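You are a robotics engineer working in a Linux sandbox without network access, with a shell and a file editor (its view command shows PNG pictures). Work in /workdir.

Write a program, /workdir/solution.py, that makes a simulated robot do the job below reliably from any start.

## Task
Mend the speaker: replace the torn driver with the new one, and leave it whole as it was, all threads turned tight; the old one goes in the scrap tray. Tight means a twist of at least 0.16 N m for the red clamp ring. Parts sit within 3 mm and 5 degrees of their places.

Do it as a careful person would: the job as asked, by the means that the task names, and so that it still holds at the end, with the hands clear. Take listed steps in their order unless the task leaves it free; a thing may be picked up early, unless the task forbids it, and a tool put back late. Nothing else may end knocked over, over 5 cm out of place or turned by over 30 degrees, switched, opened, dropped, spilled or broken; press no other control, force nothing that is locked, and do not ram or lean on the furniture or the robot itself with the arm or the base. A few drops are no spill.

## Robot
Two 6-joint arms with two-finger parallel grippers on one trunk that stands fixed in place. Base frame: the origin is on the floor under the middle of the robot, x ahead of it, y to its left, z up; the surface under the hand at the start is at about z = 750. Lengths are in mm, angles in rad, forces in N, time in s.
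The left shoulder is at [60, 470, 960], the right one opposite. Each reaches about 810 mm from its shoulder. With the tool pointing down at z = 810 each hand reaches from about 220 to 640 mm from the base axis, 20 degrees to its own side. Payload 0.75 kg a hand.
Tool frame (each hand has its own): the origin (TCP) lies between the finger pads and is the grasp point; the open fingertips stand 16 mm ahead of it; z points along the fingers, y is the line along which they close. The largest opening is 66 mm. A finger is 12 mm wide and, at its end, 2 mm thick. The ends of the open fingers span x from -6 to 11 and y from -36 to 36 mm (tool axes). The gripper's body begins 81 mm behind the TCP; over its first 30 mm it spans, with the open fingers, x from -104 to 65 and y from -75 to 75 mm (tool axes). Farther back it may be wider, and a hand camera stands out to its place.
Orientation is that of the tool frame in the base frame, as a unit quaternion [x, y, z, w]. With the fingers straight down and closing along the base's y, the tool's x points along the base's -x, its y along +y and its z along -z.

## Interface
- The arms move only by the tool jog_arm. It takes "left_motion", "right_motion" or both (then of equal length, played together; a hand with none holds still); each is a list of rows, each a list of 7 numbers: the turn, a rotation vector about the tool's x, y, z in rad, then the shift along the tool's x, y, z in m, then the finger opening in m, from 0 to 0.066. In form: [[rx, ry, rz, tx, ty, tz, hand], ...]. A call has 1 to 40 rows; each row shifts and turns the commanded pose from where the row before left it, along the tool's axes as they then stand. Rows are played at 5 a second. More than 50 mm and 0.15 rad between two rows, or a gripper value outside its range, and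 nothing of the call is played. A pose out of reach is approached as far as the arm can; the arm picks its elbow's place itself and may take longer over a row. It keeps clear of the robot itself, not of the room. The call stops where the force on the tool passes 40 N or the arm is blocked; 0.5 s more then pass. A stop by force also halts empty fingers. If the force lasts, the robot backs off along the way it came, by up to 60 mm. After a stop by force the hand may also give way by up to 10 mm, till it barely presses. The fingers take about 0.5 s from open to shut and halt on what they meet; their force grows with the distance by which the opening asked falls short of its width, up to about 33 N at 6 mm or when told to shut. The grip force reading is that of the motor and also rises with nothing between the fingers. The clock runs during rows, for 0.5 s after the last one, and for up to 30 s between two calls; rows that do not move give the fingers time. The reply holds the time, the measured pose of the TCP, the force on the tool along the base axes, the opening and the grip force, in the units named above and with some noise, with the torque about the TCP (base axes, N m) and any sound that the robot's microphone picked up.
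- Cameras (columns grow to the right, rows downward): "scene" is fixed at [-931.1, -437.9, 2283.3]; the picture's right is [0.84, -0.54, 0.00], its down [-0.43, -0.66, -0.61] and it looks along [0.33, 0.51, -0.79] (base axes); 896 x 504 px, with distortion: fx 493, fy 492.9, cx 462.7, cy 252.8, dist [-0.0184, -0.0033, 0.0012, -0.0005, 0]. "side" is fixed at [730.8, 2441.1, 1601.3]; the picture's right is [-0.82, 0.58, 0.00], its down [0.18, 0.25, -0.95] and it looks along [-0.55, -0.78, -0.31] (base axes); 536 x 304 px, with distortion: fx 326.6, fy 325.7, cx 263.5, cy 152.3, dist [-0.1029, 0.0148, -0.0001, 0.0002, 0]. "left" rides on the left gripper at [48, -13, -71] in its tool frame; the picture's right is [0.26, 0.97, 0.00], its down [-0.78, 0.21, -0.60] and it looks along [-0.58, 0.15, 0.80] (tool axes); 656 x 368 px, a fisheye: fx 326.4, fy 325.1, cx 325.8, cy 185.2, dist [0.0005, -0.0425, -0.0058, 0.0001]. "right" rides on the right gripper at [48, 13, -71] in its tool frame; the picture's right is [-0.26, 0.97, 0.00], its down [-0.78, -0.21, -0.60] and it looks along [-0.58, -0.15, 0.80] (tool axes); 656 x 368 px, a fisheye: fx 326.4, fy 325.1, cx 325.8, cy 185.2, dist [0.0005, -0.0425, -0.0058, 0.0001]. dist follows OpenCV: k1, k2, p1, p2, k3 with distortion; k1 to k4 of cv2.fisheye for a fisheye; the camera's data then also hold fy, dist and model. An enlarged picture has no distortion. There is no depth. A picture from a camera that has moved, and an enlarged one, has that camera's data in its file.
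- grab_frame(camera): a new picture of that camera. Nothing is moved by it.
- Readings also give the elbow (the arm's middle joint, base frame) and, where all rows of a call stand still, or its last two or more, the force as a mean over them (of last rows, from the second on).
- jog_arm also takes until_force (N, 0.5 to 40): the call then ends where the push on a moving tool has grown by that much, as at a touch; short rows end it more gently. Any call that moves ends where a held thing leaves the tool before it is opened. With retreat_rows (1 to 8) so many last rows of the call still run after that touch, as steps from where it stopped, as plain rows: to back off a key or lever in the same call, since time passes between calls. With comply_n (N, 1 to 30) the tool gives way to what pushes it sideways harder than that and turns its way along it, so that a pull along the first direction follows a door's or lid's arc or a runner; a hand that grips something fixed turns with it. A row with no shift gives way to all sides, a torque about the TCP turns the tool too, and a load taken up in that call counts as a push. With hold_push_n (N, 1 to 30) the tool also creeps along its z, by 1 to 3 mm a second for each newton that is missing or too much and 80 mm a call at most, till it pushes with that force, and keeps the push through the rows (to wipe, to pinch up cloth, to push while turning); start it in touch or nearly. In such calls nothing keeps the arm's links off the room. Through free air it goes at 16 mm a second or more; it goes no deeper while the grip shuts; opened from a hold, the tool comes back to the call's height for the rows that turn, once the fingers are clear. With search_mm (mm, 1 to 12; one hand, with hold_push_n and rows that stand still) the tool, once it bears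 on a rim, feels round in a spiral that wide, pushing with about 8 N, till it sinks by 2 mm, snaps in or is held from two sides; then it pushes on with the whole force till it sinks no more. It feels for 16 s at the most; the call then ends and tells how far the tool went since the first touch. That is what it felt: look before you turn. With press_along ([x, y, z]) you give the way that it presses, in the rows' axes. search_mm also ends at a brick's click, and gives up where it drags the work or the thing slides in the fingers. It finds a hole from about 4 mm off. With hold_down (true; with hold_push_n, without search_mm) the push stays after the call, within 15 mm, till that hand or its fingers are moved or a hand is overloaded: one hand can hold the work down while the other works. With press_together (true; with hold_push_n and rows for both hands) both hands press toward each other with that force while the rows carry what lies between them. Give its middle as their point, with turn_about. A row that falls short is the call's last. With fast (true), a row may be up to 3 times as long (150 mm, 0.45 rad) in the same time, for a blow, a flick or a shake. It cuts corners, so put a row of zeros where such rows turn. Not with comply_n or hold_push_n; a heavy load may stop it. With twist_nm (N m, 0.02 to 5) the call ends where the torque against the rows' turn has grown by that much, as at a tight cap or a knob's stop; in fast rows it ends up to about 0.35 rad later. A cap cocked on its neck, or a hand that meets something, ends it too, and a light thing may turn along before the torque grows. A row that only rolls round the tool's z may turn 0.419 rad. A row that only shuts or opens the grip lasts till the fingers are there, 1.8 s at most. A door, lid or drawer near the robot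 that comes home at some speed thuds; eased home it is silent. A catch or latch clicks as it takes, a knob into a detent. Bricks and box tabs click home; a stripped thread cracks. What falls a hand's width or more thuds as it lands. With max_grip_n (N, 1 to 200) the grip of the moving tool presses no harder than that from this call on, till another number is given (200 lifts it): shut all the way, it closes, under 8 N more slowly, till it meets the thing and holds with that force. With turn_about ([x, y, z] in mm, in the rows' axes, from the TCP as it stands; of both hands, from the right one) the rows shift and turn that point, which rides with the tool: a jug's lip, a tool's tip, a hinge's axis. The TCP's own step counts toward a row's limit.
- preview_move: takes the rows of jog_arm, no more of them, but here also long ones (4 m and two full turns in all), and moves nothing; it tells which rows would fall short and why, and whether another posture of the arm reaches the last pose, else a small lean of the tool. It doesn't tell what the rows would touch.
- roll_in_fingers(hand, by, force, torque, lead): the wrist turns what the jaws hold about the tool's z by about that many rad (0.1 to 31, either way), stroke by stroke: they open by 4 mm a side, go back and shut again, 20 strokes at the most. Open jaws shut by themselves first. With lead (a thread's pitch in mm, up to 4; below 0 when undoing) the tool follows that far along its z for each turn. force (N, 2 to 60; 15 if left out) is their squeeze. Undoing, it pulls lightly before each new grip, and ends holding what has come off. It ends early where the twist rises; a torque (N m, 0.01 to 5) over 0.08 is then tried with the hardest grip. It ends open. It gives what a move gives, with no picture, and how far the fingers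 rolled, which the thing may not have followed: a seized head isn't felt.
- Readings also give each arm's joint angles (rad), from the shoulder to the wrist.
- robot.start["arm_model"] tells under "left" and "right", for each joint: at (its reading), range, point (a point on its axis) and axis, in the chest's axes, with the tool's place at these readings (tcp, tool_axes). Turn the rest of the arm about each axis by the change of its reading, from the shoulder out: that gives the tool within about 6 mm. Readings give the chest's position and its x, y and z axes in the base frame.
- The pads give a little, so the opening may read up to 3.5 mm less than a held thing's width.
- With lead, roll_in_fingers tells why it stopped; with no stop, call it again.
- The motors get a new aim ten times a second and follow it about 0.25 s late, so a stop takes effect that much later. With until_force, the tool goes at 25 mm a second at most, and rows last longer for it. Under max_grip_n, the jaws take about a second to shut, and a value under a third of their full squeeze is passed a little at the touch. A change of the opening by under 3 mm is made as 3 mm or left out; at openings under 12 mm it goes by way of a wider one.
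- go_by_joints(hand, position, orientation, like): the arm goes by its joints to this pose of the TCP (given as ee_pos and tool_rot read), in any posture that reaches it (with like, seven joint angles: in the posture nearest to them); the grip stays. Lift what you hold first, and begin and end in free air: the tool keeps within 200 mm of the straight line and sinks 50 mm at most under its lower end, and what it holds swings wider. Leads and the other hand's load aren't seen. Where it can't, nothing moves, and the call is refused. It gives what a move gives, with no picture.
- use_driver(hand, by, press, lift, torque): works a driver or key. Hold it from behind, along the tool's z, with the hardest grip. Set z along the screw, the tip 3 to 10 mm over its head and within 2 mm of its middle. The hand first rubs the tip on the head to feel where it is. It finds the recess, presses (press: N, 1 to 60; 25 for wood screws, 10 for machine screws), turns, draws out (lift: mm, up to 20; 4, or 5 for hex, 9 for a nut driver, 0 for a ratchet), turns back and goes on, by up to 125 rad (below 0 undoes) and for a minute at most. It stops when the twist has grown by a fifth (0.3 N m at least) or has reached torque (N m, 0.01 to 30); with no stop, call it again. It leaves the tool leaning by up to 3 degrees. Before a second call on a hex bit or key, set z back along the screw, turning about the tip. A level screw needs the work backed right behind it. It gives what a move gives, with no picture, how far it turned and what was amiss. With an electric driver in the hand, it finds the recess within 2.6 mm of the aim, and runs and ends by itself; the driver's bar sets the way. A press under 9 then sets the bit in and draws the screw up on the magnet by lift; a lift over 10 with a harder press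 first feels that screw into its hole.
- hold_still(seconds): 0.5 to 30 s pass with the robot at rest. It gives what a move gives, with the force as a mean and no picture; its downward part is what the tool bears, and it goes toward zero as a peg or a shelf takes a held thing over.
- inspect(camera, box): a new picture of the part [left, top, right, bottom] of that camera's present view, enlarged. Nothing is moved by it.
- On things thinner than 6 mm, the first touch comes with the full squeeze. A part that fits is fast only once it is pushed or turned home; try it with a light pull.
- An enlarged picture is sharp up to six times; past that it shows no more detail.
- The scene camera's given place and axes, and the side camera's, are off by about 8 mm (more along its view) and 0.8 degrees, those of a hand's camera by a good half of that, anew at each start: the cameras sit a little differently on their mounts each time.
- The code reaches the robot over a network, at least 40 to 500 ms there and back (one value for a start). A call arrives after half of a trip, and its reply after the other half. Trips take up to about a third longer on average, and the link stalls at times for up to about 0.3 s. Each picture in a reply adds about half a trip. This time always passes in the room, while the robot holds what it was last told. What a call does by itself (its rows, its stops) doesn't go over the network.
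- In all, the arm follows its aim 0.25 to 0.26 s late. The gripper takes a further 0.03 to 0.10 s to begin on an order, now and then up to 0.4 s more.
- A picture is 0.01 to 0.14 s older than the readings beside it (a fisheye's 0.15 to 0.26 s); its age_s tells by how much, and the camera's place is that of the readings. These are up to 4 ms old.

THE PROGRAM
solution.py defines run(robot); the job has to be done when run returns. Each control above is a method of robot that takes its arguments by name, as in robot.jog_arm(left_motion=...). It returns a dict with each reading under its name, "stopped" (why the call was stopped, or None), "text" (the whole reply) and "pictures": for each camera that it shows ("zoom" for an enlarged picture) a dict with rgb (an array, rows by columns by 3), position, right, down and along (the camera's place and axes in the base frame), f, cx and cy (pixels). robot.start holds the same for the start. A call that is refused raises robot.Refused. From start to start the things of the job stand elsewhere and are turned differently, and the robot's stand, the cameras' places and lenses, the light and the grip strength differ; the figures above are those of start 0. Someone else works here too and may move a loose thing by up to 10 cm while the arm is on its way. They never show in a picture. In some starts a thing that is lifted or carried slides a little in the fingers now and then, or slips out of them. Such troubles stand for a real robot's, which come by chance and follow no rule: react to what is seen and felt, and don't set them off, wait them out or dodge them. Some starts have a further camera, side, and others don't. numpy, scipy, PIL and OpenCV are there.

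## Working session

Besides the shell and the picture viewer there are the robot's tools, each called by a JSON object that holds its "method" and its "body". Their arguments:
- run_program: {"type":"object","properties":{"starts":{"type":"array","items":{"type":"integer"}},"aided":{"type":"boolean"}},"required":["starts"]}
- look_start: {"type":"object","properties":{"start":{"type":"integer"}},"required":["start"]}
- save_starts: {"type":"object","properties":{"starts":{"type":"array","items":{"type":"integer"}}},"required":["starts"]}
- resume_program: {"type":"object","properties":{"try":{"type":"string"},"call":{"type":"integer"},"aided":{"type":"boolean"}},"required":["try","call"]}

Start 0 reads:
time: 0.0
left_ee_pos: [326.2, 137.9, 1003.5]
left_tool_rot: [0.0, 1.0, 0.004, -0.004]
left_force: [0.1, 0.2, 0.9]
left_torque: [0.01, 0.02, -0.01]
left_finger_gap: 66.0
left_finger_force: 0.0
left_joint angles: [0.895, 0.243, 0.0, 1.44, 0.002, 1.47, 0.894]
left_elbow: [141.1, 369.2, 1236.9]
right_ee_pos: [339.0, -100.8, 1040.2]
right_tool_rot: [-0.002, 1.0, -0.005, -0.004]
right_force: [0.4, -0.1, -0.4]
right_torque: [0.0, -0.01, 0.03]
right_finger_gap: 66.0
right_finger_force: 0.0
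right_joint angles: [0.923, 0.377, 0.0, 1.117, 0.0, 1.66, 0.922]
right_elbow: [160.0, -337.9, 1216.9]
chest position: [0.1, -0.1, 960.0]
chest axes: [[1.0, 0.0004, 0.0], [-0.0004, 1.0, 0.0], [0.0, 0.0, 1.0]]
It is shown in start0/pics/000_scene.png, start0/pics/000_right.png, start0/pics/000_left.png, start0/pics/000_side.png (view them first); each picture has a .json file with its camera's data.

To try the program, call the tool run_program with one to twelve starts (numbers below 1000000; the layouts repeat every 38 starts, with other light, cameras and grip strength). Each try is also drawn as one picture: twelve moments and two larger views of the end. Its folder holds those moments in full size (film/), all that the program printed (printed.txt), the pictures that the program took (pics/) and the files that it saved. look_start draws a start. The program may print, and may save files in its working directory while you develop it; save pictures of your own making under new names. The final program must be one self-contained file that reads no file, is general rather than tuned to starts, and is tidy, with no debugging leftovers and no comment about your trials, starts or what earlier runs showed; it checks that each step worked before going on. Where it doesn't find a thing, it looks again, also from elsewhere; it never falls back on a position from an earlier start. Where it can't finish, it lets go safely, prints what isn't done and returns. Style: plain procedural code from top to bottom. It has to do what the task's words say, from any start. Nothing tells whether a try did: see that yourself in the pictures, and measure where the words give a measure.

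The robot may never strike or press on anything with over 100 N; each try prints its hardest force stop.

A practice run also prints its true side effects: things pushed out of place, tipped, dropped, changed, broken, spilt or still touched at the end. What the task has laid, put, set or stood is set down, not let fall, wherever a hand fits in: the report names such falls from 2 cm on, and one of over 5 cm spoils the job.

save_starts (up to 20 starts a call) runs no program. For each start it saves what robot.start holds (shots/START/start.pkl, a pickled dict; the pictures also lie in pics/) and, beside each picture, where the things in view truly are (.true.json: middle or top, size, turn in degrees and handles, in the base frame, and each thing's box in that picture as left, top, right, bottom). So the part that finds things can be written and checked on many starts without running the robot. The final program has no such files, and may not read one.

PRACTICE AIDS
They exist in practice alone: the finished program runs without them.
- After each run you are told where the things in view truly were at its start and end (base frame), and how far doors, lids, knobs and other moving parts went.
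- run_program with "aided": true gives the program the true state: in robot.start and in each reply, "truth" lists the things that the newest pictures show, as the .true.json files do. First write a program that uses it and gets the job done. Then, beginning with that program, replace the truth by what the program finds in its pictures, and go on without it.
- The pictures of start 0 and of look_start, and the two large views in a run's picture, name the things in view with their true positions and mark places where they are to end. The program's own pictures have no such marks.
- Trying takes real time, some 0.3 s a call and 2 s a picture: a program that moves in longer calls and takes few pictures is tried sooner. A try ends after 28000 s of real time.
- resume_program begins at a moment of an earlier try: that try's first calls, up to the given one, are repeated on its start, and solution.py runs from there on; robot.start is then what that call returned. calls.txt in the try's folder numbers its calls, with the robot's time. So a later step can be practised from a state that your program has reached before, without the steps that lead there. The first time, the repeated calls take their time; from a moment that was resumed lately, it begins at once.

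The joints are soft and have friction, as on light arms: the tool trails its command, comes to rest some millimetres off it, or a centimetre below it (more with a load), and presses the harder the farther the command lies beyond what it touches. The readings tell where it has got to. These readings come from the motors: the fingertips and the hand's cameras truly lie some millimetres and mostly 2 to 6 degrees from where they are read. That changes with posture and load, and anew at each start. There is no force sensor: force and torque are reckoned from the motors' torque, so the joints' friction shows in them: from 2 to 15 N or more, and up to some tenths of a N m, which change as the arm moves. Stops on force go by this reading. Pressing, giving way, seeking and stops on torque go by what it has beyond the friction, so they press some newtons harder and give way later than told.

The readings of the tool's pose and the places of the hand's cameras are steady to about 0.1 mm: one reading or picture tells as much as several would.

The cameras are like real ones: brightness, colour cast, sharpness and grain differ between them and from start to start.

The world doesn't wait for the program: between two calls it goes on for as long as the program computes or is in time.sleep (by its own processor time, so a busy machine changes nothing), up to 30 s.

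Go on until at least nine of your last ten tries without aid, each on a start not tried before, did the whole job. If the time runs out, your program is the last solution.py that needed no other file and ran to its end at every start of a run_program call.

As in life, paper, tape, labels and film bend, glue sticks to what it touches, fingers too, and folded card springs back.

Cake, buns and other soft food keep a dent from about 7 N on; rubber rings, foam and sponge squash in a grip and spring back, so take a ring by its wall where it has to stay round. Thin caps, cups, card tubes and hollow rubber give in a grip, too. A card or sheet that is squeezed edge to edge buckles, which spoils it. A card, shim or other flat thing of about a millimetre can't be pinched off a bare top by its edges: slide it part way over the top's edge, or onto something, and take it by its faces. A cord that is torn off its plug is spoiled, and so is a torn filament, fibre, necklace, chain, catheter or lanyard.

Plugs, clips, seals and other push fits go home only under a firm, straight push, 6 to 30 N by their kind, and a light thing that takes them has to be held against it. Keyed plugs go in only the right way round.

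```bash
cd /workdir; ls -laR . | head -50; for f in start0/pics/*.json; do echo $f; cat $f; echo; done; nproc; free -g; python3 -c "import cv2, numpy, scipy; print(cv2.__version__, numpy.__version__, scipy.__version__)"
```

```text
.:
total 16
drwxr-xr-x  4 agent agent 4096 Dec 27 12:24 .
drwxr-xr-x 22 root  root  4096 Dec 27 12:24 ..
drwxr-xr-x  2 agent agent 4096 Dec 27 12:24 pics
drwxr-xr-x  3 agent agent 4096 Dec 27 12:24 start0

./pics:
total 8
drwxr-xr-x 2 agent agent 4096 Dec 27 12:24 .
drwxr-xr-x 4 agent agent 4096 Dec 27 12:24 ..

./start0:
total 12
drwxr-xr-x 3 agent agent 4096 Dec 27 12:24 .
drwxr-xr-x 4 agent agent 4096 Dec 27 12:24 ..
drwxr-xr-x 2 agent agent 4096 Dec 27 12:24 pics

./start0/pics:
total 1600
drwxr-xr-x 2 agent agent   4096 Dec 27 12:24 .
drwxr-xr-x 3 agent agent   4096 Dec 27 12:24 ..
-rw-r--r-- 1 agent agent    272 Jan  1  1970 000_left.json
-rw-r--r-- 1 agent agent 303154 Jan  1  1970 000_left.png
-rw-r--r-- 1 agent agent    274 Jan  1  1970 000_right.json
-rw-r--r-- 1 agent agent 370057 Jan  1  1970 000_right.png
-rw-r--r-- 1 agent agent    277 Jan  1  1970 000_scene.json
-rw-r--r-- 1 agent agent 709832 Jan  1  1970 000_scene.png
-rw-r--r-- 1 agent agent    276 Jan  1  1970 000_side.json
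-rw-r--r-- 1 agent agent 220791 Jan  1  1970 000_side.png
start0/pics/000_left.json
{"position": [278.5, 124.4, 1074.5], "right": [-0.2567, 0.9664, 0.0108], "down": [0.7803, 0.2007, 0.5923], "along": [0.5702, 0.1605, -0.8057], "f": 326.4, "cx": 325.8, "cy": 185.2, "fy": 325.1, "dist": [0.0005, -0.0425, -0.0058, 0.0001], "model": "fisheye", "age_s": 0.24}
start0/pics/000_right.json
{"position": [290.9, -87.3, 1110.9], "right": [0.2533, 0.9673, -0.0107], "down": [0.7808, -0.1979, 0.5927], "along": [0.5712, -0.1585, -0.8054], "f": 326.4, "cx": 325.8, "cy": 185.2, "fy": 325.1, "dist": [0.0005, -0.0425, -0.0058, 0.0001], "model": "fisheye", "age_s": 0.17}
start0/pics/000_scene.json
{"position": [-931.1, -437.9, 2283.3], "right": [0.8387, -0.5446, 0.0], "down": [-0.4312, -0.664, -0.6109], "along": [0.3327, 0.5123, -0.7917], "f": 493.0, "cx": 462.7, "cy": 252.8, "fy": 492.9, "dist": [-0.0184, -0.0033, 0.0012, -0.0005, 0], "model": "radial", "age_s": 0.045}
start0/pics/000_side.json
{"position": [730.8, 2441.1, 1601.3], "right": [-0.8177, 0.5757, 0.0], "down": [0.1766, 0.2508, -0.9518], "along": [-0.5479, -0.7782, -0.3068], "f": 326.6, "cx": 263.5, "cy": 152.3, "fy": 325.7, "dist": [-0.1029, 0.0148, -0.0001, 0.0002, 0], "model": "radial", "age_s": 0.045}
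2
               total        used        free      shared  buff/cache   available
Mem:               3           0           3           0           0           3
Swap:              0           0           0
4.12.0 2.3.5 1.16.1
```

View /workdir/start0/pics/000_scene.png

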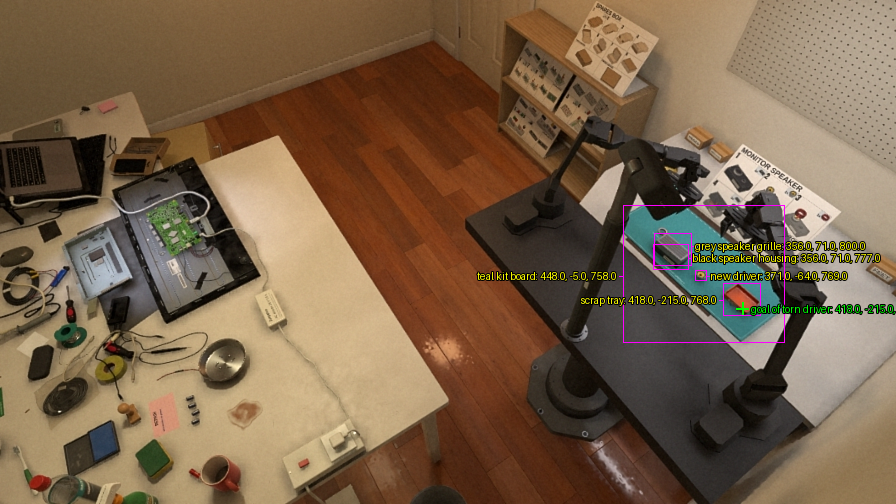

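View /workdir/start0/pics/000_right.png

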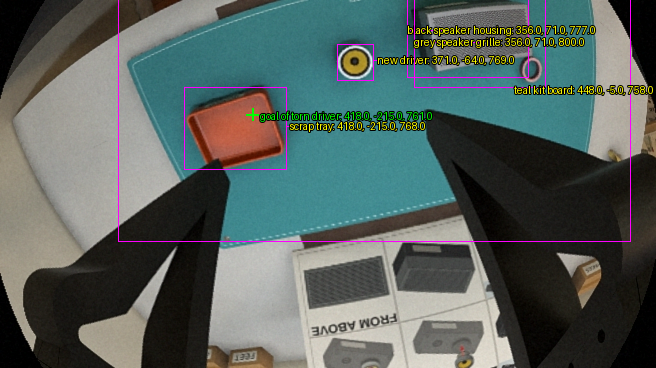

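View /workdir/start0/pics/000_left.png

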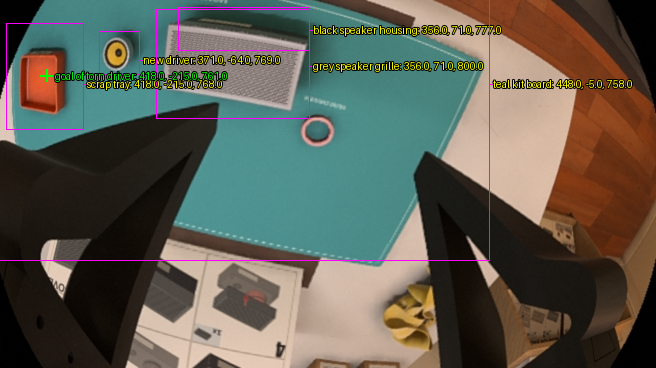

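View /workdir/start0/pics/000_side.png

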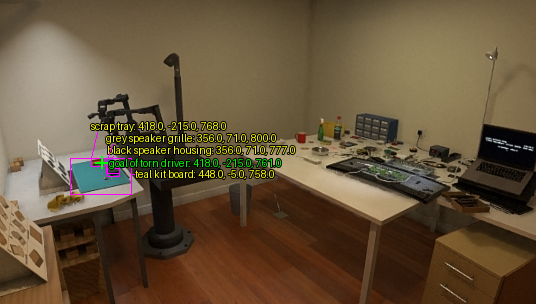

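{"method": "save_starts", "body": {"starts": [0,1,2,3,4,5,6,7,8,9,10,11,12,13,14,15,16,17,18,19]}}

```text
shots/0: start.pkl, pics/000_scene.true.json, pics/000_right.true.json, pics/000_left.true.json, pics/000_side.true.json
shots/1: start.pkl, pics/000_scene.true.json, pics/000_right.true.json, pics/000_left.true.json, pics/000_side.true.json
shots/2: start.pkl, pics/000_scene.true.json, pics/000_right.true.json, pics/000_left.true.json, pics/000_side.true.json
shots/3: start.pkl, pics/000_scene.true.json, pics/000_right.true.json, pics/000_left.true.json, pics/000_side.true.json
shots/4: start.pkl, pics/000_scene.true.json, pics/000_right.true.json, pics/000_left.true.json, pics/000_side.true.json
shots/5: start.pkl, pics/000_scene.true.json, pics/000_right.true.json, pics/000_left.true.json, pics/000_side.true.json
shots/6: start.pkl, pics/000_scene.true.json, pics/000_right.true.json, pics/000_left.true.json, pics/000_side.true.json
shots/7: start.pkl, pics/000_scene.true.json, pics/000_right.true.json, pics/000_left.true.json, pics/000_side.true.json
shots/8: start.pkl, pics/000_scene.true.json, pics/000_right.true.json, pics/000_left.true.json, pics/000_side.true.json
shots/9: start.pkl, pics/000_scene.true.json, pics/000_right.true.json, pics/000_left.true.json, pics/000_side.true.json
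shots/10: start.pkl, pics/000_scene.true.json, pics/000_right.true.json, pics/000_left.true.json, pics/000_side.true.json
shots/11: start.pkl, pics/000_scene.true.json, pics/000_right.true.json, pics/000_left.true.json, pics/000_side.true.json
shots/12: start.pkl, pics/000_scene.true.json, pics/000_right.true.json, pics/000_left.true.json, pics/000_side.true.json
shots/13: start.pkl, pics/000_scene.true.json, pics/000_right.true.json, pics/000_left.true.json, pics/000_side.true.json
shots/14: start.pkl, pics/000_scene.true.json, pics/000_right.true.json, pics/000_left.true.json, pics/000_side.true.json
shots/15: start.pkl, pics/000_scene.true.json, pics/000_right.true.json, pics/000_left.true.json, pics/000_side.true.json
shots/16: start.pkl, pics/000_scene.true.json, pics/000_right.true.json, pics/000_left.true.json, pics/000_side.true.json
shots/17: start.pkl, pics/000_scene.true.json, pics/000_right.true.json, pics/000_left.true.json, pics/000_side.true.json
shots/18: start.pkl, pics/000_scene.true.json, pics/000_right.true.json, pics/000_left.true.json, pics/000_side.true.json
shots/19: start.pkl, pics/000_scene.true.json, pics/000_right.true.json, pics/000_left.true.json, pics/000_side.true.json
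```

{"method": "save_starts", "body": {"starts": [20,21,22,23,24,25,26,27,28,29,30,31,32,33,34,35,36,37]}}

```text
shots/20: start.pkl, pics/000_scene.true.json, pics/000_right.true.json, pics/000_left.true.json, pics/000_side.true.json
shots/21: start.pkl, pics/000_scene.true.json, pics/000_right.true.json, pics/000_left.true.json, pics/000_side.true.json
shots/22: start.pkl, pics/000_scene.true.json, pics/000_right.true.json, pics/000_left.true.json, pics/000_side.true.json
shots/23: start.pkl, pics/000_scene.true.json, pics/000_right.true.json, pics/000_left.true.json, pics/000_side.true.json
shots/24: start.pkl, pics/000_scene.true.json, pics/000_right.true.json, pics/000_left.true.json, pics/000_side.true.json
shots/25: start.pkl, pics/000_scene.true.json, pics/000_right.true.json, pics/000_left.true.json, pics/000_side.true.json
shots/26: start.pkl, pics/000_scene.true.json, pics/000_right.true.json, pics/000_left.true.json, pics/000_side.true.json
shots/27: start.pkl, pics/000_scene.true.json, pics/000_right.true.json, pics/000_left.true.json, pics/000_side.true.json
shots/28: start.pkl, pics/000_scene.true.json, pics/000_right.true.json, pics/000_left.true.json, pics/000_side.true.json
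shots/29: start.pkl, pics/000_scene.true.json, pics/000_right.true.json, pics/000_left.true.json, pics/000_side.true.json
shots/30: start.pkl, pics/000_scene.true.json, pics/000_right.true.json, pics/000_left.true.json, pics/000_side.true.json
shots/31: start.pkl, pics/000_scene.true.json, pics/000_right.true.json, pics/000_left.true.json, pics/000_side.true.json
shots/32: start.pkl, pics/000_scene.true.json, pics/000_right.true.json, pics/000_left.true.json, pics/000_side.true.json
shots/33: start.pkl, pics/000_scene.true.json, pics/000_right.true.json, pics/000_left.true.json, pics/000_side.true.json
shots/34: start.pkl, pics/000_scene.true.json, pics/000_right.true.json, pics/000_left.true.json, pics/000_side.true.json
shots/35: start.pkl, pics/000_scene.true.json, pics/000_right.true.json, pics/000_left.true.json, pics/000_side.true.json
shots/36: start.pkl, pics/000_scene.true.json, pics/000_right.true.json, pics/000_left.true.json, pics/000_side.true.json
shots/37: start.pkl, pics/000_scene.true.json, pics/000_right.true.json, pics/000_left.true.json, pics/000_side.true.json
```

```bash
cd /workdir; ls -R shots/0; for f in shots/0/pics/*.true.json; do echo $f; cat $f; echo; done; python3 -c "
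import pickle
d=pickle.load(open('shots/0/start.pkl','rb'))
for k,v in d.items():
    if k=='pictures':
        for c,p in v.items(): print(c,{a:(b if a!='rgb' else b.shape) for a,b in p.items()})
    else: print(k,':',v)
"
```

```text
shots/0:
pics
start.pkl

shots/0/pics:
000_left.json
000_left.png
000_left.true.json
000_right.json
000_right.png
000_right.true.json
000_scene.json
000_scene.png
000_scene.true.json
000_side.json
000_side.png
000_side.true.json
shots/0/pics/000_left.true.json
{"time_s": 0.0, "things": [{"name": "black speaker housing", "centre": [356.0, 71.0, 777.0], "size": [120.0, 60.0, 40.0], "yaw": -88.0, "tilt": 0, "foot_top_z": [757.0, 797.0], "box": [178, 7, 309, 50]}, {"name": "new driver", "centre": [371.0, -64.0, 769.0], "size": [36.0, 36.0, 24.0], "yaw": -63.0, "tilt": 0, "foot_top_z": [757.0, 781.0], "box": [99, 31, 139, 74]}, {"name": "grey speaker grille", "centre": [356.0, 71.0, 800.0], "size": [120.0, 60.0, 26.0], "yaw": -88.0, "tilt": 0, "foot_top_z": [787.0, 813.0], "box": [156, 9, 309, 118]}, {"name": "scrap", "top": [418.0, -215.0, 761.0], "size": [94.0, 74.0], "yaw": -90.0}, {"name": "teal kit board", "centre": [448.0, -5.0, 758.0], "size": [640.0, 320.0, 16.0], "yaw": -90.0, "tilt": 0, "foot_top_z": [750.0, 766.0], "box": [-12, -96, 489, 260]}, {"name": "scrap tray", "centre": [418.0, -215.0, 768.0], "size": [100.0, 80.0, 22.0], "yaw": -90.0, "tilt": 0, "foot_top_z": [757.0, 779.0], "box": [6, 23, 83, 129]}]}
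shots/0/pics/000_right.true.json
{"time_s": 0.0, "things": [{"name": "black speaker housing", "centre": [356.0, 71.0, 777.0], "size": [120.0, 60.0, 40.0], "yaw": -88.0, "tilt": 0, "foot_top_z": [757.0, 797.0], "box": [407, -19, 528, 77]}, {"name": "new driver", "centre": [371.0, -64.0, 769.0], "size": [36.0, 36.0, 24.0], "yaw": -63.0, "tilt": 0, "foot_top_z": [757.0, 781.0], "box": [337, 44, 373, 80]}, {"name": "grey speaker grille", "centre": [356.0, 71.0, 800.0], "size": [120.0, 60.0, 26.0], "yaw": -88.0, "tilt": 0, "foot_top_z": [787.0, 813.0], "box": [414, -20, 545, 87]}, {"name": "scrap", "top": [418.0, -215.0, 761.0], "size": [94.0, 74.0], "yaw": -90.0}, {"name": "teal kit board", "centre": [448.0, -5.0, 758.0], "size": [640.0, 320.0, 16.0], "yaw": -90.0, "tilt": 0, "foot_top_z": [750.0, 766.0], "box": [118, -59, 630, 241]}, {"name": "scrap tray", "centre": [418.0, -215.0, 768.0], "size": [100.0, 80.0, 22.0], "yaw": -90.0, "tilt": 0, "foot_top_z": [757.0, 779.0], "box": [184, 87, 286, 169]}]}
shots/0/pics/000_scene.true.json
{"time_s": 0.0, "things": [{"name": "black speaker housing", "centre": [356.0, 71.0, 777.0], "size": [120.0, 60.0, 40.0], "yaw": -88.0, "tilt": 0, "foot_top_z": [757.0, 797.0], "box": [653, 244, 688, 269]}, {"name": "new driver", "centre": [371.0, -64.0, 769.0], "size": [36.0, 36.0, 24.0], "yaw": -63.0, "tilt": 0, "foot_top_z": [757.0, 781.0], "box": [695, 270, 706, 280]}, {"name": "grey speaker grille", "centre": [356.0, 71.0, 800.0], "size": [120.0, 60.0, 26.0], "yaw": -88.0, "tilt": 0, "foot_top_z": [787.0, 813.0], "box": [654, 233, 691, 265]}, {"name": "scrap", "top": [418.0, -215.0, 761.0], "size": [94.0, 74.0], "yaw": -90.0}, {"name": "teal kit board", "centre": [448.0, -5.0, 758.0], "size": [640.0, 320.0, 16.0], "yaw": -90.0, "tilt": 0,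 "foot_top_z": [750.0, 766.0], "box": [623, 205, 784, 342]}, {"name": "scrap tray", "centre": [418.0, -215.0, 768.0], "size": [100.0, 80.0, 22.0], "yaw": -90.0, "tilt": 0, "foot_top_z": [757.0, 779.0], "box": [723, 283, 760, 315]}]}
shots/0/pics/000_side.true.json
{"time_s": 0.0, "things": [{"name": "black speaker housing", "centre": [356.0, 71.0, 777.0], "size": [120.0, 60.0, 40.0], "yaw": -88.0, "tilt": 0, "foot_top_z": [757.0, 797.0], "box": [107, 168, 119, 176]}, {"name": "new driver", "centre": [371.0, -64.0, 769.0], "size": [36.0, 36.0, 24.0], "yaw": -63.0, "tilt": 0, "foot_top_z": [757.0, 781.0]}, {"name": "grey speaker grille", "centre": [356.0, 71.0, 800.0], "size": [120.0, 60.0, 26.0], "yaw": -88.0, "tilt": 0, "foot_top_z": [787.0, 813.0], "box": [106, 163, 119, 173]}, {"name": "scrap", "top": [418.0, -215.0, 761.0], "size": [94.0, 74.0], "yaw": -90.0}, {"name": "teal kit board", "centre": [448.0, -5.0, 758.0], "size": [640.0, 320.0, 16.0], "yaw": -90.0, "tilt": 0, "foot_top_z": [750.0, 766.0], "box": [70, 158, 131, 194]}, {"name": "scrap tray", "centre": [418.0, -215.0, 768.0], "size": [100.0, 80.0, 22.0], "yaw": -90.0, "tilt": 0, "foot_top_z": [757.0, 779.0], "box": [91, 158, 104, 166]}]}
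stopped : None
text : time: 0.0
left_ee_pos: [326.2, 137.9, 1003.5]
left_tool_rot: [0.0, 1.0, 0.004, -0.004]
left_force: [0.1, 0.2, 0.9]
left_torque: [0.01, 0.02, -0.01]
left_finger_gap: 66.0
left_finger_force: 0.0
left_joint angles: [0.895, 0.243, 0.0, 1.44, 0.002, 1.47, 0.894]
left_elbow: [141.1, 369.2, 1236.9]
right_ee_pos: [339.0, -100.8, 1040.2]
right_tool_rot: [-0.002, 1.0, -0.005, -0.004]
right_force: [0.4, -0.1, -0.4]
right_torque: [0.0, -0.01, 0.03]
right_finger_gap: 66.0
right_finger_force: 0.0
right_joint angles: [0.923, 0.377, 0.0, 1.117, 0.0, 1.66, 0.922]
right_elbow: [160.0, -337.9, 1216.9]
chest position: [0.1, -0.1, 960.0]
chest axes: [[1.0, 0.0004, 0.0], [-0.0004, 1.0, 0.0], [0.0, 0.0, 1.0]]
time : 0.0
left_ee_pos : [326.2, 137.9, 1003.5]
left_tool_rot : [0.0, 1.0, 0.004, -0.004]
left_force : [0.1, 0.2, 0.9]
left_torque : [0.01, 0.02, -0.01]
left_finger_gap : 66.0
left_finger_force : 0.0
left_joint angles : [0.895, 0.243, 0.0, 1.44, 0.002, 1.47, 0.894]
left_elbow : [141.1, 369.2, 1236.9]
right_ee_pos : [339.0, -100.8, 1040.2]
right_tool_rot : [-0.002, 1.0, -0.005, -0.004]
right_force : [0.4, -0.1, -0.4]
right_torque : [0.0, -0.01, 0.03]
right_finger_gap : 66.0
right_finger_force : 0.0
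right_joint angles : [0.923, 0.377, 0.0, 1.117, 0.0, 1.66, 0.922]
right_elbow : [160.0, -337.9, 1216.9]
chest position : [0.1, -0.1, 960.0]
chest axes : [[1.0, 0.0004, 0.0], [-0.0004, 1.0, 0.0], [0.0, 0.0, 1.0]]
scene {'position': array([-931.1, -437.9, 2283.3]), 'right': array([ 0.8387, -0.5446,  0.    ]), 'down': array([-0.4312, -0.664 , -0.6109]), 'along': array([ 0.3327,  0.5123, -0.7917]), 'f': 493.0, 'cx': 462.7, 'cy': 252.8, 'fy': 492.9, 'dist': array([-0.0184, -0.0033,  0.0012, -0.0005,  0.    ]), 'model': 'radial', 'age_s': 0.045, 'rgb': (504, 896, 3)}
right {'position': array([ 290.9,  -87.3, 1110.9]), 'right': array([ 0.2533,  0.9673, -0.0107]), 'down': array([ 0.7808, -0.1979,  0.5927]), 'along': array([ 0.5712, -0.1585, -0.8054]), 'f': 326.4, 'cx': 325.8, 'cy': 185.2, 'fy': 325.1, 'dist': array([ 0.0005, -0.0425, -0.0058,  0.0001]), 'model': 'fisheye', 'age_s': 0.17, 'rgb': (368, 656, 3)}
left {'position': array([ 278.5,  124.4, 1074.5]), 'right': array([-0.2567,  0.9664,  0.0108]), 'down': array([0.7803, 0.2007, 0.5923]), 'along': array([ 0.5702,  0.1605, -0.8057]), 'f': 326.4, 'cx': 325.8, 'cy': 185.2, 'fy': 325.1, 'dist': array([ 0.0005, -0.0425, -0.0058,  0.0001]), 'model': 'fisheye', 'age_s': 0.24, 'rgb': (368, 656, 3)}
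side {'position': array([ 730.8, 2441.1, 1601.3]), 'right': array([-0.8177,  0.5757,  0.    ]), 'down': array([ 0.1766,  0.2508, -0.9518]), 'along': array([-0.5479, -0.7782, -0.3068]), 'f': 326.6, 'cx': 263.5, 'cy': 152.3, 'fy': 325.7, 'dist': array([-1.029e-01,  1.480e-02, -1.000e-04,  2.000e-04,  0.000e+00]), 'model': 'radial', 'age_s': 0.045, 'rgb': (304, 536, 3)}
arm_model : {'left': {'at': [0.895, 0.24312, 0.0, 1.44042, 0.00105, 1.46974, 0.89413], 'range': [[-3.05433, 3.05433], [-1.81514, 1.22173], [0.0, 0.0], [0.03491, 3.10669], [-3.05433, 3.05433], [-1.8326, 2.19911], [-3.05433, 3.05433]], 'point': [[60.0, 470.0, -48.0], [60.0, 470.0, 0.0], [60.0, 470.0, 0.0], [141.3, 368.5, 276.8], [265.6, 213.5, 254.3], [327.8, 136.0, 243.1], [326.9, 136.9, 138.3]], 'axis': [[0.0, 0.0, -1.0], [0.7802, 0.6255, 0.0], [0.0, 0.0, 0.0], [0.7802, 0.6255, 0.0], [-0.6215, 0.7753, 0.1126], [0.7801, 0.6256, -0.0011], [0.0082, -0.0085, 0.9999]], 'slides': [False, False, False, False, False, False, False], 'tcp': [326.2, 137.7, 43.3], 'tool_axes': [[-1.0, 0.0, 0.0074], [0.0, 1.0, 0.0085], [-0.0074, 0.0085, -0.9999]]}, 'right': {'at': [0.92363, 0.37717, 0.0, 1.11701, 0.00035, 1.65946, 0.92066], 'range': [[-3.05433, 3.05433], [-1.81514, 1.22173], [0.0, 0.0], [0.03491, 3.10669], [-3.05433, 3.05433], [-1.8326, 2.19911], [-3.05433, 3.05433]], 'point': [[60.0, -470.0, -48.1], [60.0, -470.0, 0.0], [60.0, -470.0, 0.0], [160.0, -337.7, 257.0], [280.2, -178.6, 272.3], [340.3, -99.0, 279.9], [339.5, -100.0, 175.2]], 'axis': [[0.0, 0.0, 1.0], [-0.7978, 0.6029, 0.0], [0.0, 0.0, 0.0], [-0.7978, 0.6029, 0.0], [0.6011, 0.7955, 0.0765], [-0.7979, 0.6028, 0.0003], [-0.0075, -0.0095, -0.9999]], 'slides': [False, False, False, False, False, False, False], 'tcp': [338.9, -100.9, 80.2], 'tool_axes': [[-1.0, -0.0022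, 0.0068], [-0.0023, 1.0, -0.0095], [-0.0067, -0.0095, -0.9999]]}}
```

```bash
cd /workdir; python3 -c "
import json,pickle,glob
for s in range(38):
    th={}
    for f in glob.glob(f'shots/{s}/pics/*.true.json'):
        for t in json.load(open(f))['things']: th[t['name']]=t
    d=pickle.load(open(f'shots/{s}/start.pkl','rb'))
    print(s, list(d['pictures']), d['left_ee_pos'], d['right_ee_pos'], d['chest position'])
    print('    ', '; '.join(f\"{n.split()[-1]} {t.get('centre',t.get('top'))} {t['yaw']} {t['size']}\" for n,t in th.items() if n not in ('scrap',)))
"

```

```text
0 ['scene', 'right', 'left', 'side'] [326.2, 137.9, 1003.5] [339.0, -100.8, 1040.2] [0.1, -0.1, 960.0]
     housing [356.0, 71.0, 777.0] -88.0 [120.0, 60.0, 40.0]; driver [371.0, -64.0, 769.0] -63.0 [36.0, 36.0, 24.0]; grille [356.0, 71.0, 800.0] -88.0 [120.0, 60.0, 26.0]; board [448.0, -5.0, 758.0] -90.0 [640.0, 320.0, 16.0]; tray [418.0, -215.0, 768.0] -90.0 [100.0, 80.0, 22.0]
1 ['scene', 'right', 'left', 'side'] [336.8, 109.2, 1027.6] [308.0, -175.6, 1070.3] [-0.0, 0.0, 960.0]
     housing [426.0, -55.0, 777.0] -96.0 [120.0, 60.0, 40.0]; driver [351.0, 127.0, 769.0] -129.0 [36.0, 36.0, 24.0]; grille [426.0, -55.0, 800.0] -96.0 [120.0, 60.0, 26.0]; board [441.0, 0.0, 758.0] -91.0 [640.0, 320.0, 16.0]; tray [407.0, -209.0, 768.0] -91.0 [100.0, 80.0, 22.0]
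2 ['scene', 'right', 'left', 'side'] [360.0, 213.2, 1036.7] [350.6, -49.7, 1027.8] [0.1, 0.1, 960.1]
     housing [510.0, 167.0, 777.0] -112.0 [120.0, 60.0, 40.0]; driver [377.0, 69.0, 769.0] -83.0 [36.0, 36.0, 24.0]; grille [510.0, 167.0, 800.0] -112.0 [120.0, 60.0, 26.0]; board [443.0, 4.0, 758.0] -88.0 [640.0, 320.0, 16.0]; tray [419.0, -207.0, 768.0] -88.0 [100.0, 80.0, 22.0]; leaflet [727.0, -7.0, 883.0] -89.0 [420.0, 193.0, 265.0]
3 ['scene', 'right', 'left', 'side'] [311.9, 168.7, 1072.8] [278.6, -79.8, 1051.2] [-0.0, 0.1, 960.1]
     housing [444.0, 24.0, 777.0] -120.0 [120.0, 60.0, 40.0]; driver [394.0, 208.0, 769.0] -117.0 [36.0, 36.0, 24.0]; grille [444.0, 24.0, 800.0] -120.0 [120.0, 60.0, 26.0]; board [433.0, -11.0, 758.0] -90.0 [640.0, 320.0, 16.0]; tray [402.0, -221.0, 768.0] -90.0 [100.0, 80.0, 22.0]
4 ['scene', 'right', 'left', 'side'] [343.7, 84.1, 1025.4] [312.7, -166.0, 1078.5] [-0.1, 0.1, 960.1]
     housing [360.0, -32.0, 777.0] -134.0 [120.0, 60.0, 40.0]; driver [318.0, 93.0, 769.0] -72.0 [36.0, 36.0, 24.0]; grille [360.0, -32.0, 800.0] -134.0 [120.0, 60.0, 26.0]; board [438.0, -9.0, 758.0] -90.0 [640.0, 320.0, 16.0]; tray [408.0, -219.0, 768.0] -90.0 [100.0, 80.0, 22.0]; leaflet [742.0, -4.0, 883.0] -89.0 [420.0, 193.0, 265.0]
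5 ['scene', 'right', 'left', 'side'] [339.2, 103.2, 1044.0] [370.4, -193.2, 1028.8] [0.1, -0.1, 959.9]
     housing [437.0, -46.0, 777.0] -64.0 [120.0, 60.0, 40.0]; driver [472.0, 161.0, 769.0] 66.0 [36.0, 36.0, 24.0]; grille [437.0, -46.0, 800.0] -64.0 [120.0, 60.0, 26.0]; tray [468.0, -265.0, 768.0] -90.0 [100.0, 80.0, 22.0]; board [498.0, -55.0, 758.0] -90.0 [640.0, 320.0, 16.0]
6 ['scene', 'right', 'left', 'side'] [350.1, 52.0, 976.8] [374.1, -321.5, 1057.6] [-0.0, -0.0, 960.1]
     housing [407.0, -76.0, 777.0] -43.0 [120.0, 60.0, 40.0]; driver [361.0, 41.0, 769.0] 99.0 [36.0, 36.0, 24.0]; grille [407.0, -76.0, 800.0] -43.0 [120.0, 60.0, 26.0]; board [448.0, -105.0, 758.0] -90.0 [640.0, 320.0, 16.0]; tray [418.0, -315.0, 768.0] -90.0 [100.0, 80.0, 22.0]; leaflet [730.0, -97.0, 883.0] -87.0 [420.0, 193.0, 265.0]
7 ['scene', 'right', 'left', 'side'] [351.7, 40.2, 976.3] [414.1, -324.4, 1061.0] [0.0, -0.1, 960.1]
     housing [403.0, -94.0, 777.0] -144.0 [120.0, 60.0, 40.0]; driver [320.0, 116.0, 769.0] -33.0 [36.0, 36.0, 24.0]; grille [403.0, -94.0, 800.0] -144.0 [120.0, 60.0, 26.0]; board [440.0, -13.0, 758.0] -89.0 [640.0, 320.0, 16.0]; tray [412.0, -223.0, 768.0] -89.0 [100.0, 80.0, 22.0]; leaflet [726.0, -6.0, 883.0] -90.0 [420.0, 193.0, 265.0]
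8 ['scene', 'right', 'left', 'side'] [346.2, 73.9, 977.0] [357.6, -216.1, 1055.9] [-0.1, 0.0, 960.0]
     housing [450.0, -74.0, 777.0] -118.0 [120.0, 60.0, 40.0]; driver [352.0, 62.0, 769.0] 94.0 [36.0, 36.0, 24.0]; grille [450.0, -74.0, 800.0] -118.0 [120.0, 60.0, 26.0]; board [448.0, -5.0, 758.0] -90.0 [640.0, 320.0, 16.0]; tray [418.0, -215.0, 768.0] -90.0 [100.0, 80.0, 22.0]; leaflet [738.0, -5.0, 883.0] -90.0 [420.0, 193.0, 265.0]
9 ['scene', 'right', 'left', 'side'] [337.3, 247.7, 1108.2] [340.9, -92.8, 977.3] [-0.1, -0.0, 960.1]
     housing [512.0, 148.0, 777.0] -114.0 [120.0, 60.0, 40.0]; driver [337.0, 94.0, 769.0] -32.0 [36.0, 36.0, 24.0]; grille [512.0, 148.0, 800.0] -114.0 [120.0, 60.0, 26.0]; tray [418.0, -215.0, 768.0] -90.0 [100.0, 80.0, 22.0]; board [448.0, -5.0, 758.0] -90.0 [640.0, 320.0, 16.0]; leaflet [737.0, -18.0, 883.0] -93.0 [420.0, 193.0, 265.0]
10 ['scene', 'right', 'left', 'side'] [339.1, 101.8, 978.2] [368.6, -197.8, 1012.0] [-0.1, 0.0, 959.9]
     housing [458.0, -81.0, 777.0] -83.0 [120.0, 60.0, 40.0]; driver [358.0, 187.0, 769.0] -90.0 [36.0, 36.0, 24.0]; grille [458.0, -81.0, 800.0] -83.0 [120.0, 60.0, 26.0]; tray [408.0, -217.0, 768.0] -91.0 [100.0, 80.0, 22.0]; board [440.0, -8.0, 758.0] -91.0 [640.0, 320.0, 16.0]; leaflet [729.0, -10.0, 883.0] -87.0 [420.0, 193.0, 265.0]
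11 ['scene', 'right', 'left', 'side'] [315.6, 161.7, 1091.3] [390.7, -148.1, 977.9] [-0.1, -0.0, 959.9]
     housing [449.0, 76.0, 777.0] -142.0 [120.0, 60.0, 40.0]; driver [344.0, 227.0, 769.0] 70.0 [36.0, 36.0, 24.0]; grille [449.0, 76.0, 800.0] -142.0 [120.0, 60.0, 26.0]; tray [417.0, -208.0, 768.0] -89.0 [100.0, 80.0, 22.0]; board [443.0, 2.0, 758.0] -89.0 [640.0, 320.0, 16.0]; leaflet [739.0, -15.0, 883.0] -90.0 [420.0, 193.0, 265.0]
12 ['scene', 'right', 'left', 'side'] [306.4, 738.7, 1066.5] [340.9, -93.4, 1010.7] [0.1, -0.2, 960.0]
     housing [493.0, 68.0, 777.0] -147.0 [120.0, 60.0, 40.0]; driver [327.0, 108.0, 769.0] 83.0 [36.0, 36.0, 24.0]; grille [493.0, 68.0, 800.0] -147.0 [120.0, 60.0, 26.0]; tray [417.0, -212.0, 768.0] -89.0 [100.0, 80.0, 22.0]; board [445.0, -2.0, 758.0] -89.0 [640.0, 320.0, 16.0]; leaflet [720.0, -11.0, 883.0] -90.0 [420.0, 193.0, 265.0]
13 ['scene', 'right', 'left', 'side'] [455.8, 317.6, 1019.7] [281.4, -68.8, 1048.5] [-0.1, -0.0, 960.1]Traceback (most recent call last):
  File "<string>", line 9, in <module>
    print('    ', '; '.join(f"{n.split()[-1]} {t.get('centre',t.get('top'))} {t['yaw']} {t['size']}" for n,t in th.items() if n not in ('scrap',)))
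                  ~~~~~~~~~^^^^^^^^^^^^^^^^^^^^^^^^^^^^^^^^^^^^^^^^^^^^^^^^^^^^^^^^^^^^^^^^^^^^^^^^^^^^^^^^^^^^^^^^^^^^^^^^^^^^^^^^^^^^^^^^^^^^^^^
  File "<string>", line 9, in <genexpr>
    print('    ', '; '.join(f"{n.split()[-1]} {t.get('centre',t.get('top'))} {t['yaw']} {t['size']}" for n,t in th.items() if n not in ('scrap',)))
                                                                              ~^^^^^^^
KeyError: 'yaw'
```

```bash
cd /workdir; mkdir -p tmp; python3 -c "
import cv2,numpy as np
for nm,rng in (('a',range(0,6)),('b',range(6,12))):
    rows=[]
    for s in rng:
        rows.append(np.hstack([cv2.imread(f'shots/{s}/pics/000_{c}.png') for c in ('right','left')]))
    cv2.imwrite(f'tmp/m_{nm}.png',np.vstack(rows[:6]))
"

```

```text
(no output)
```

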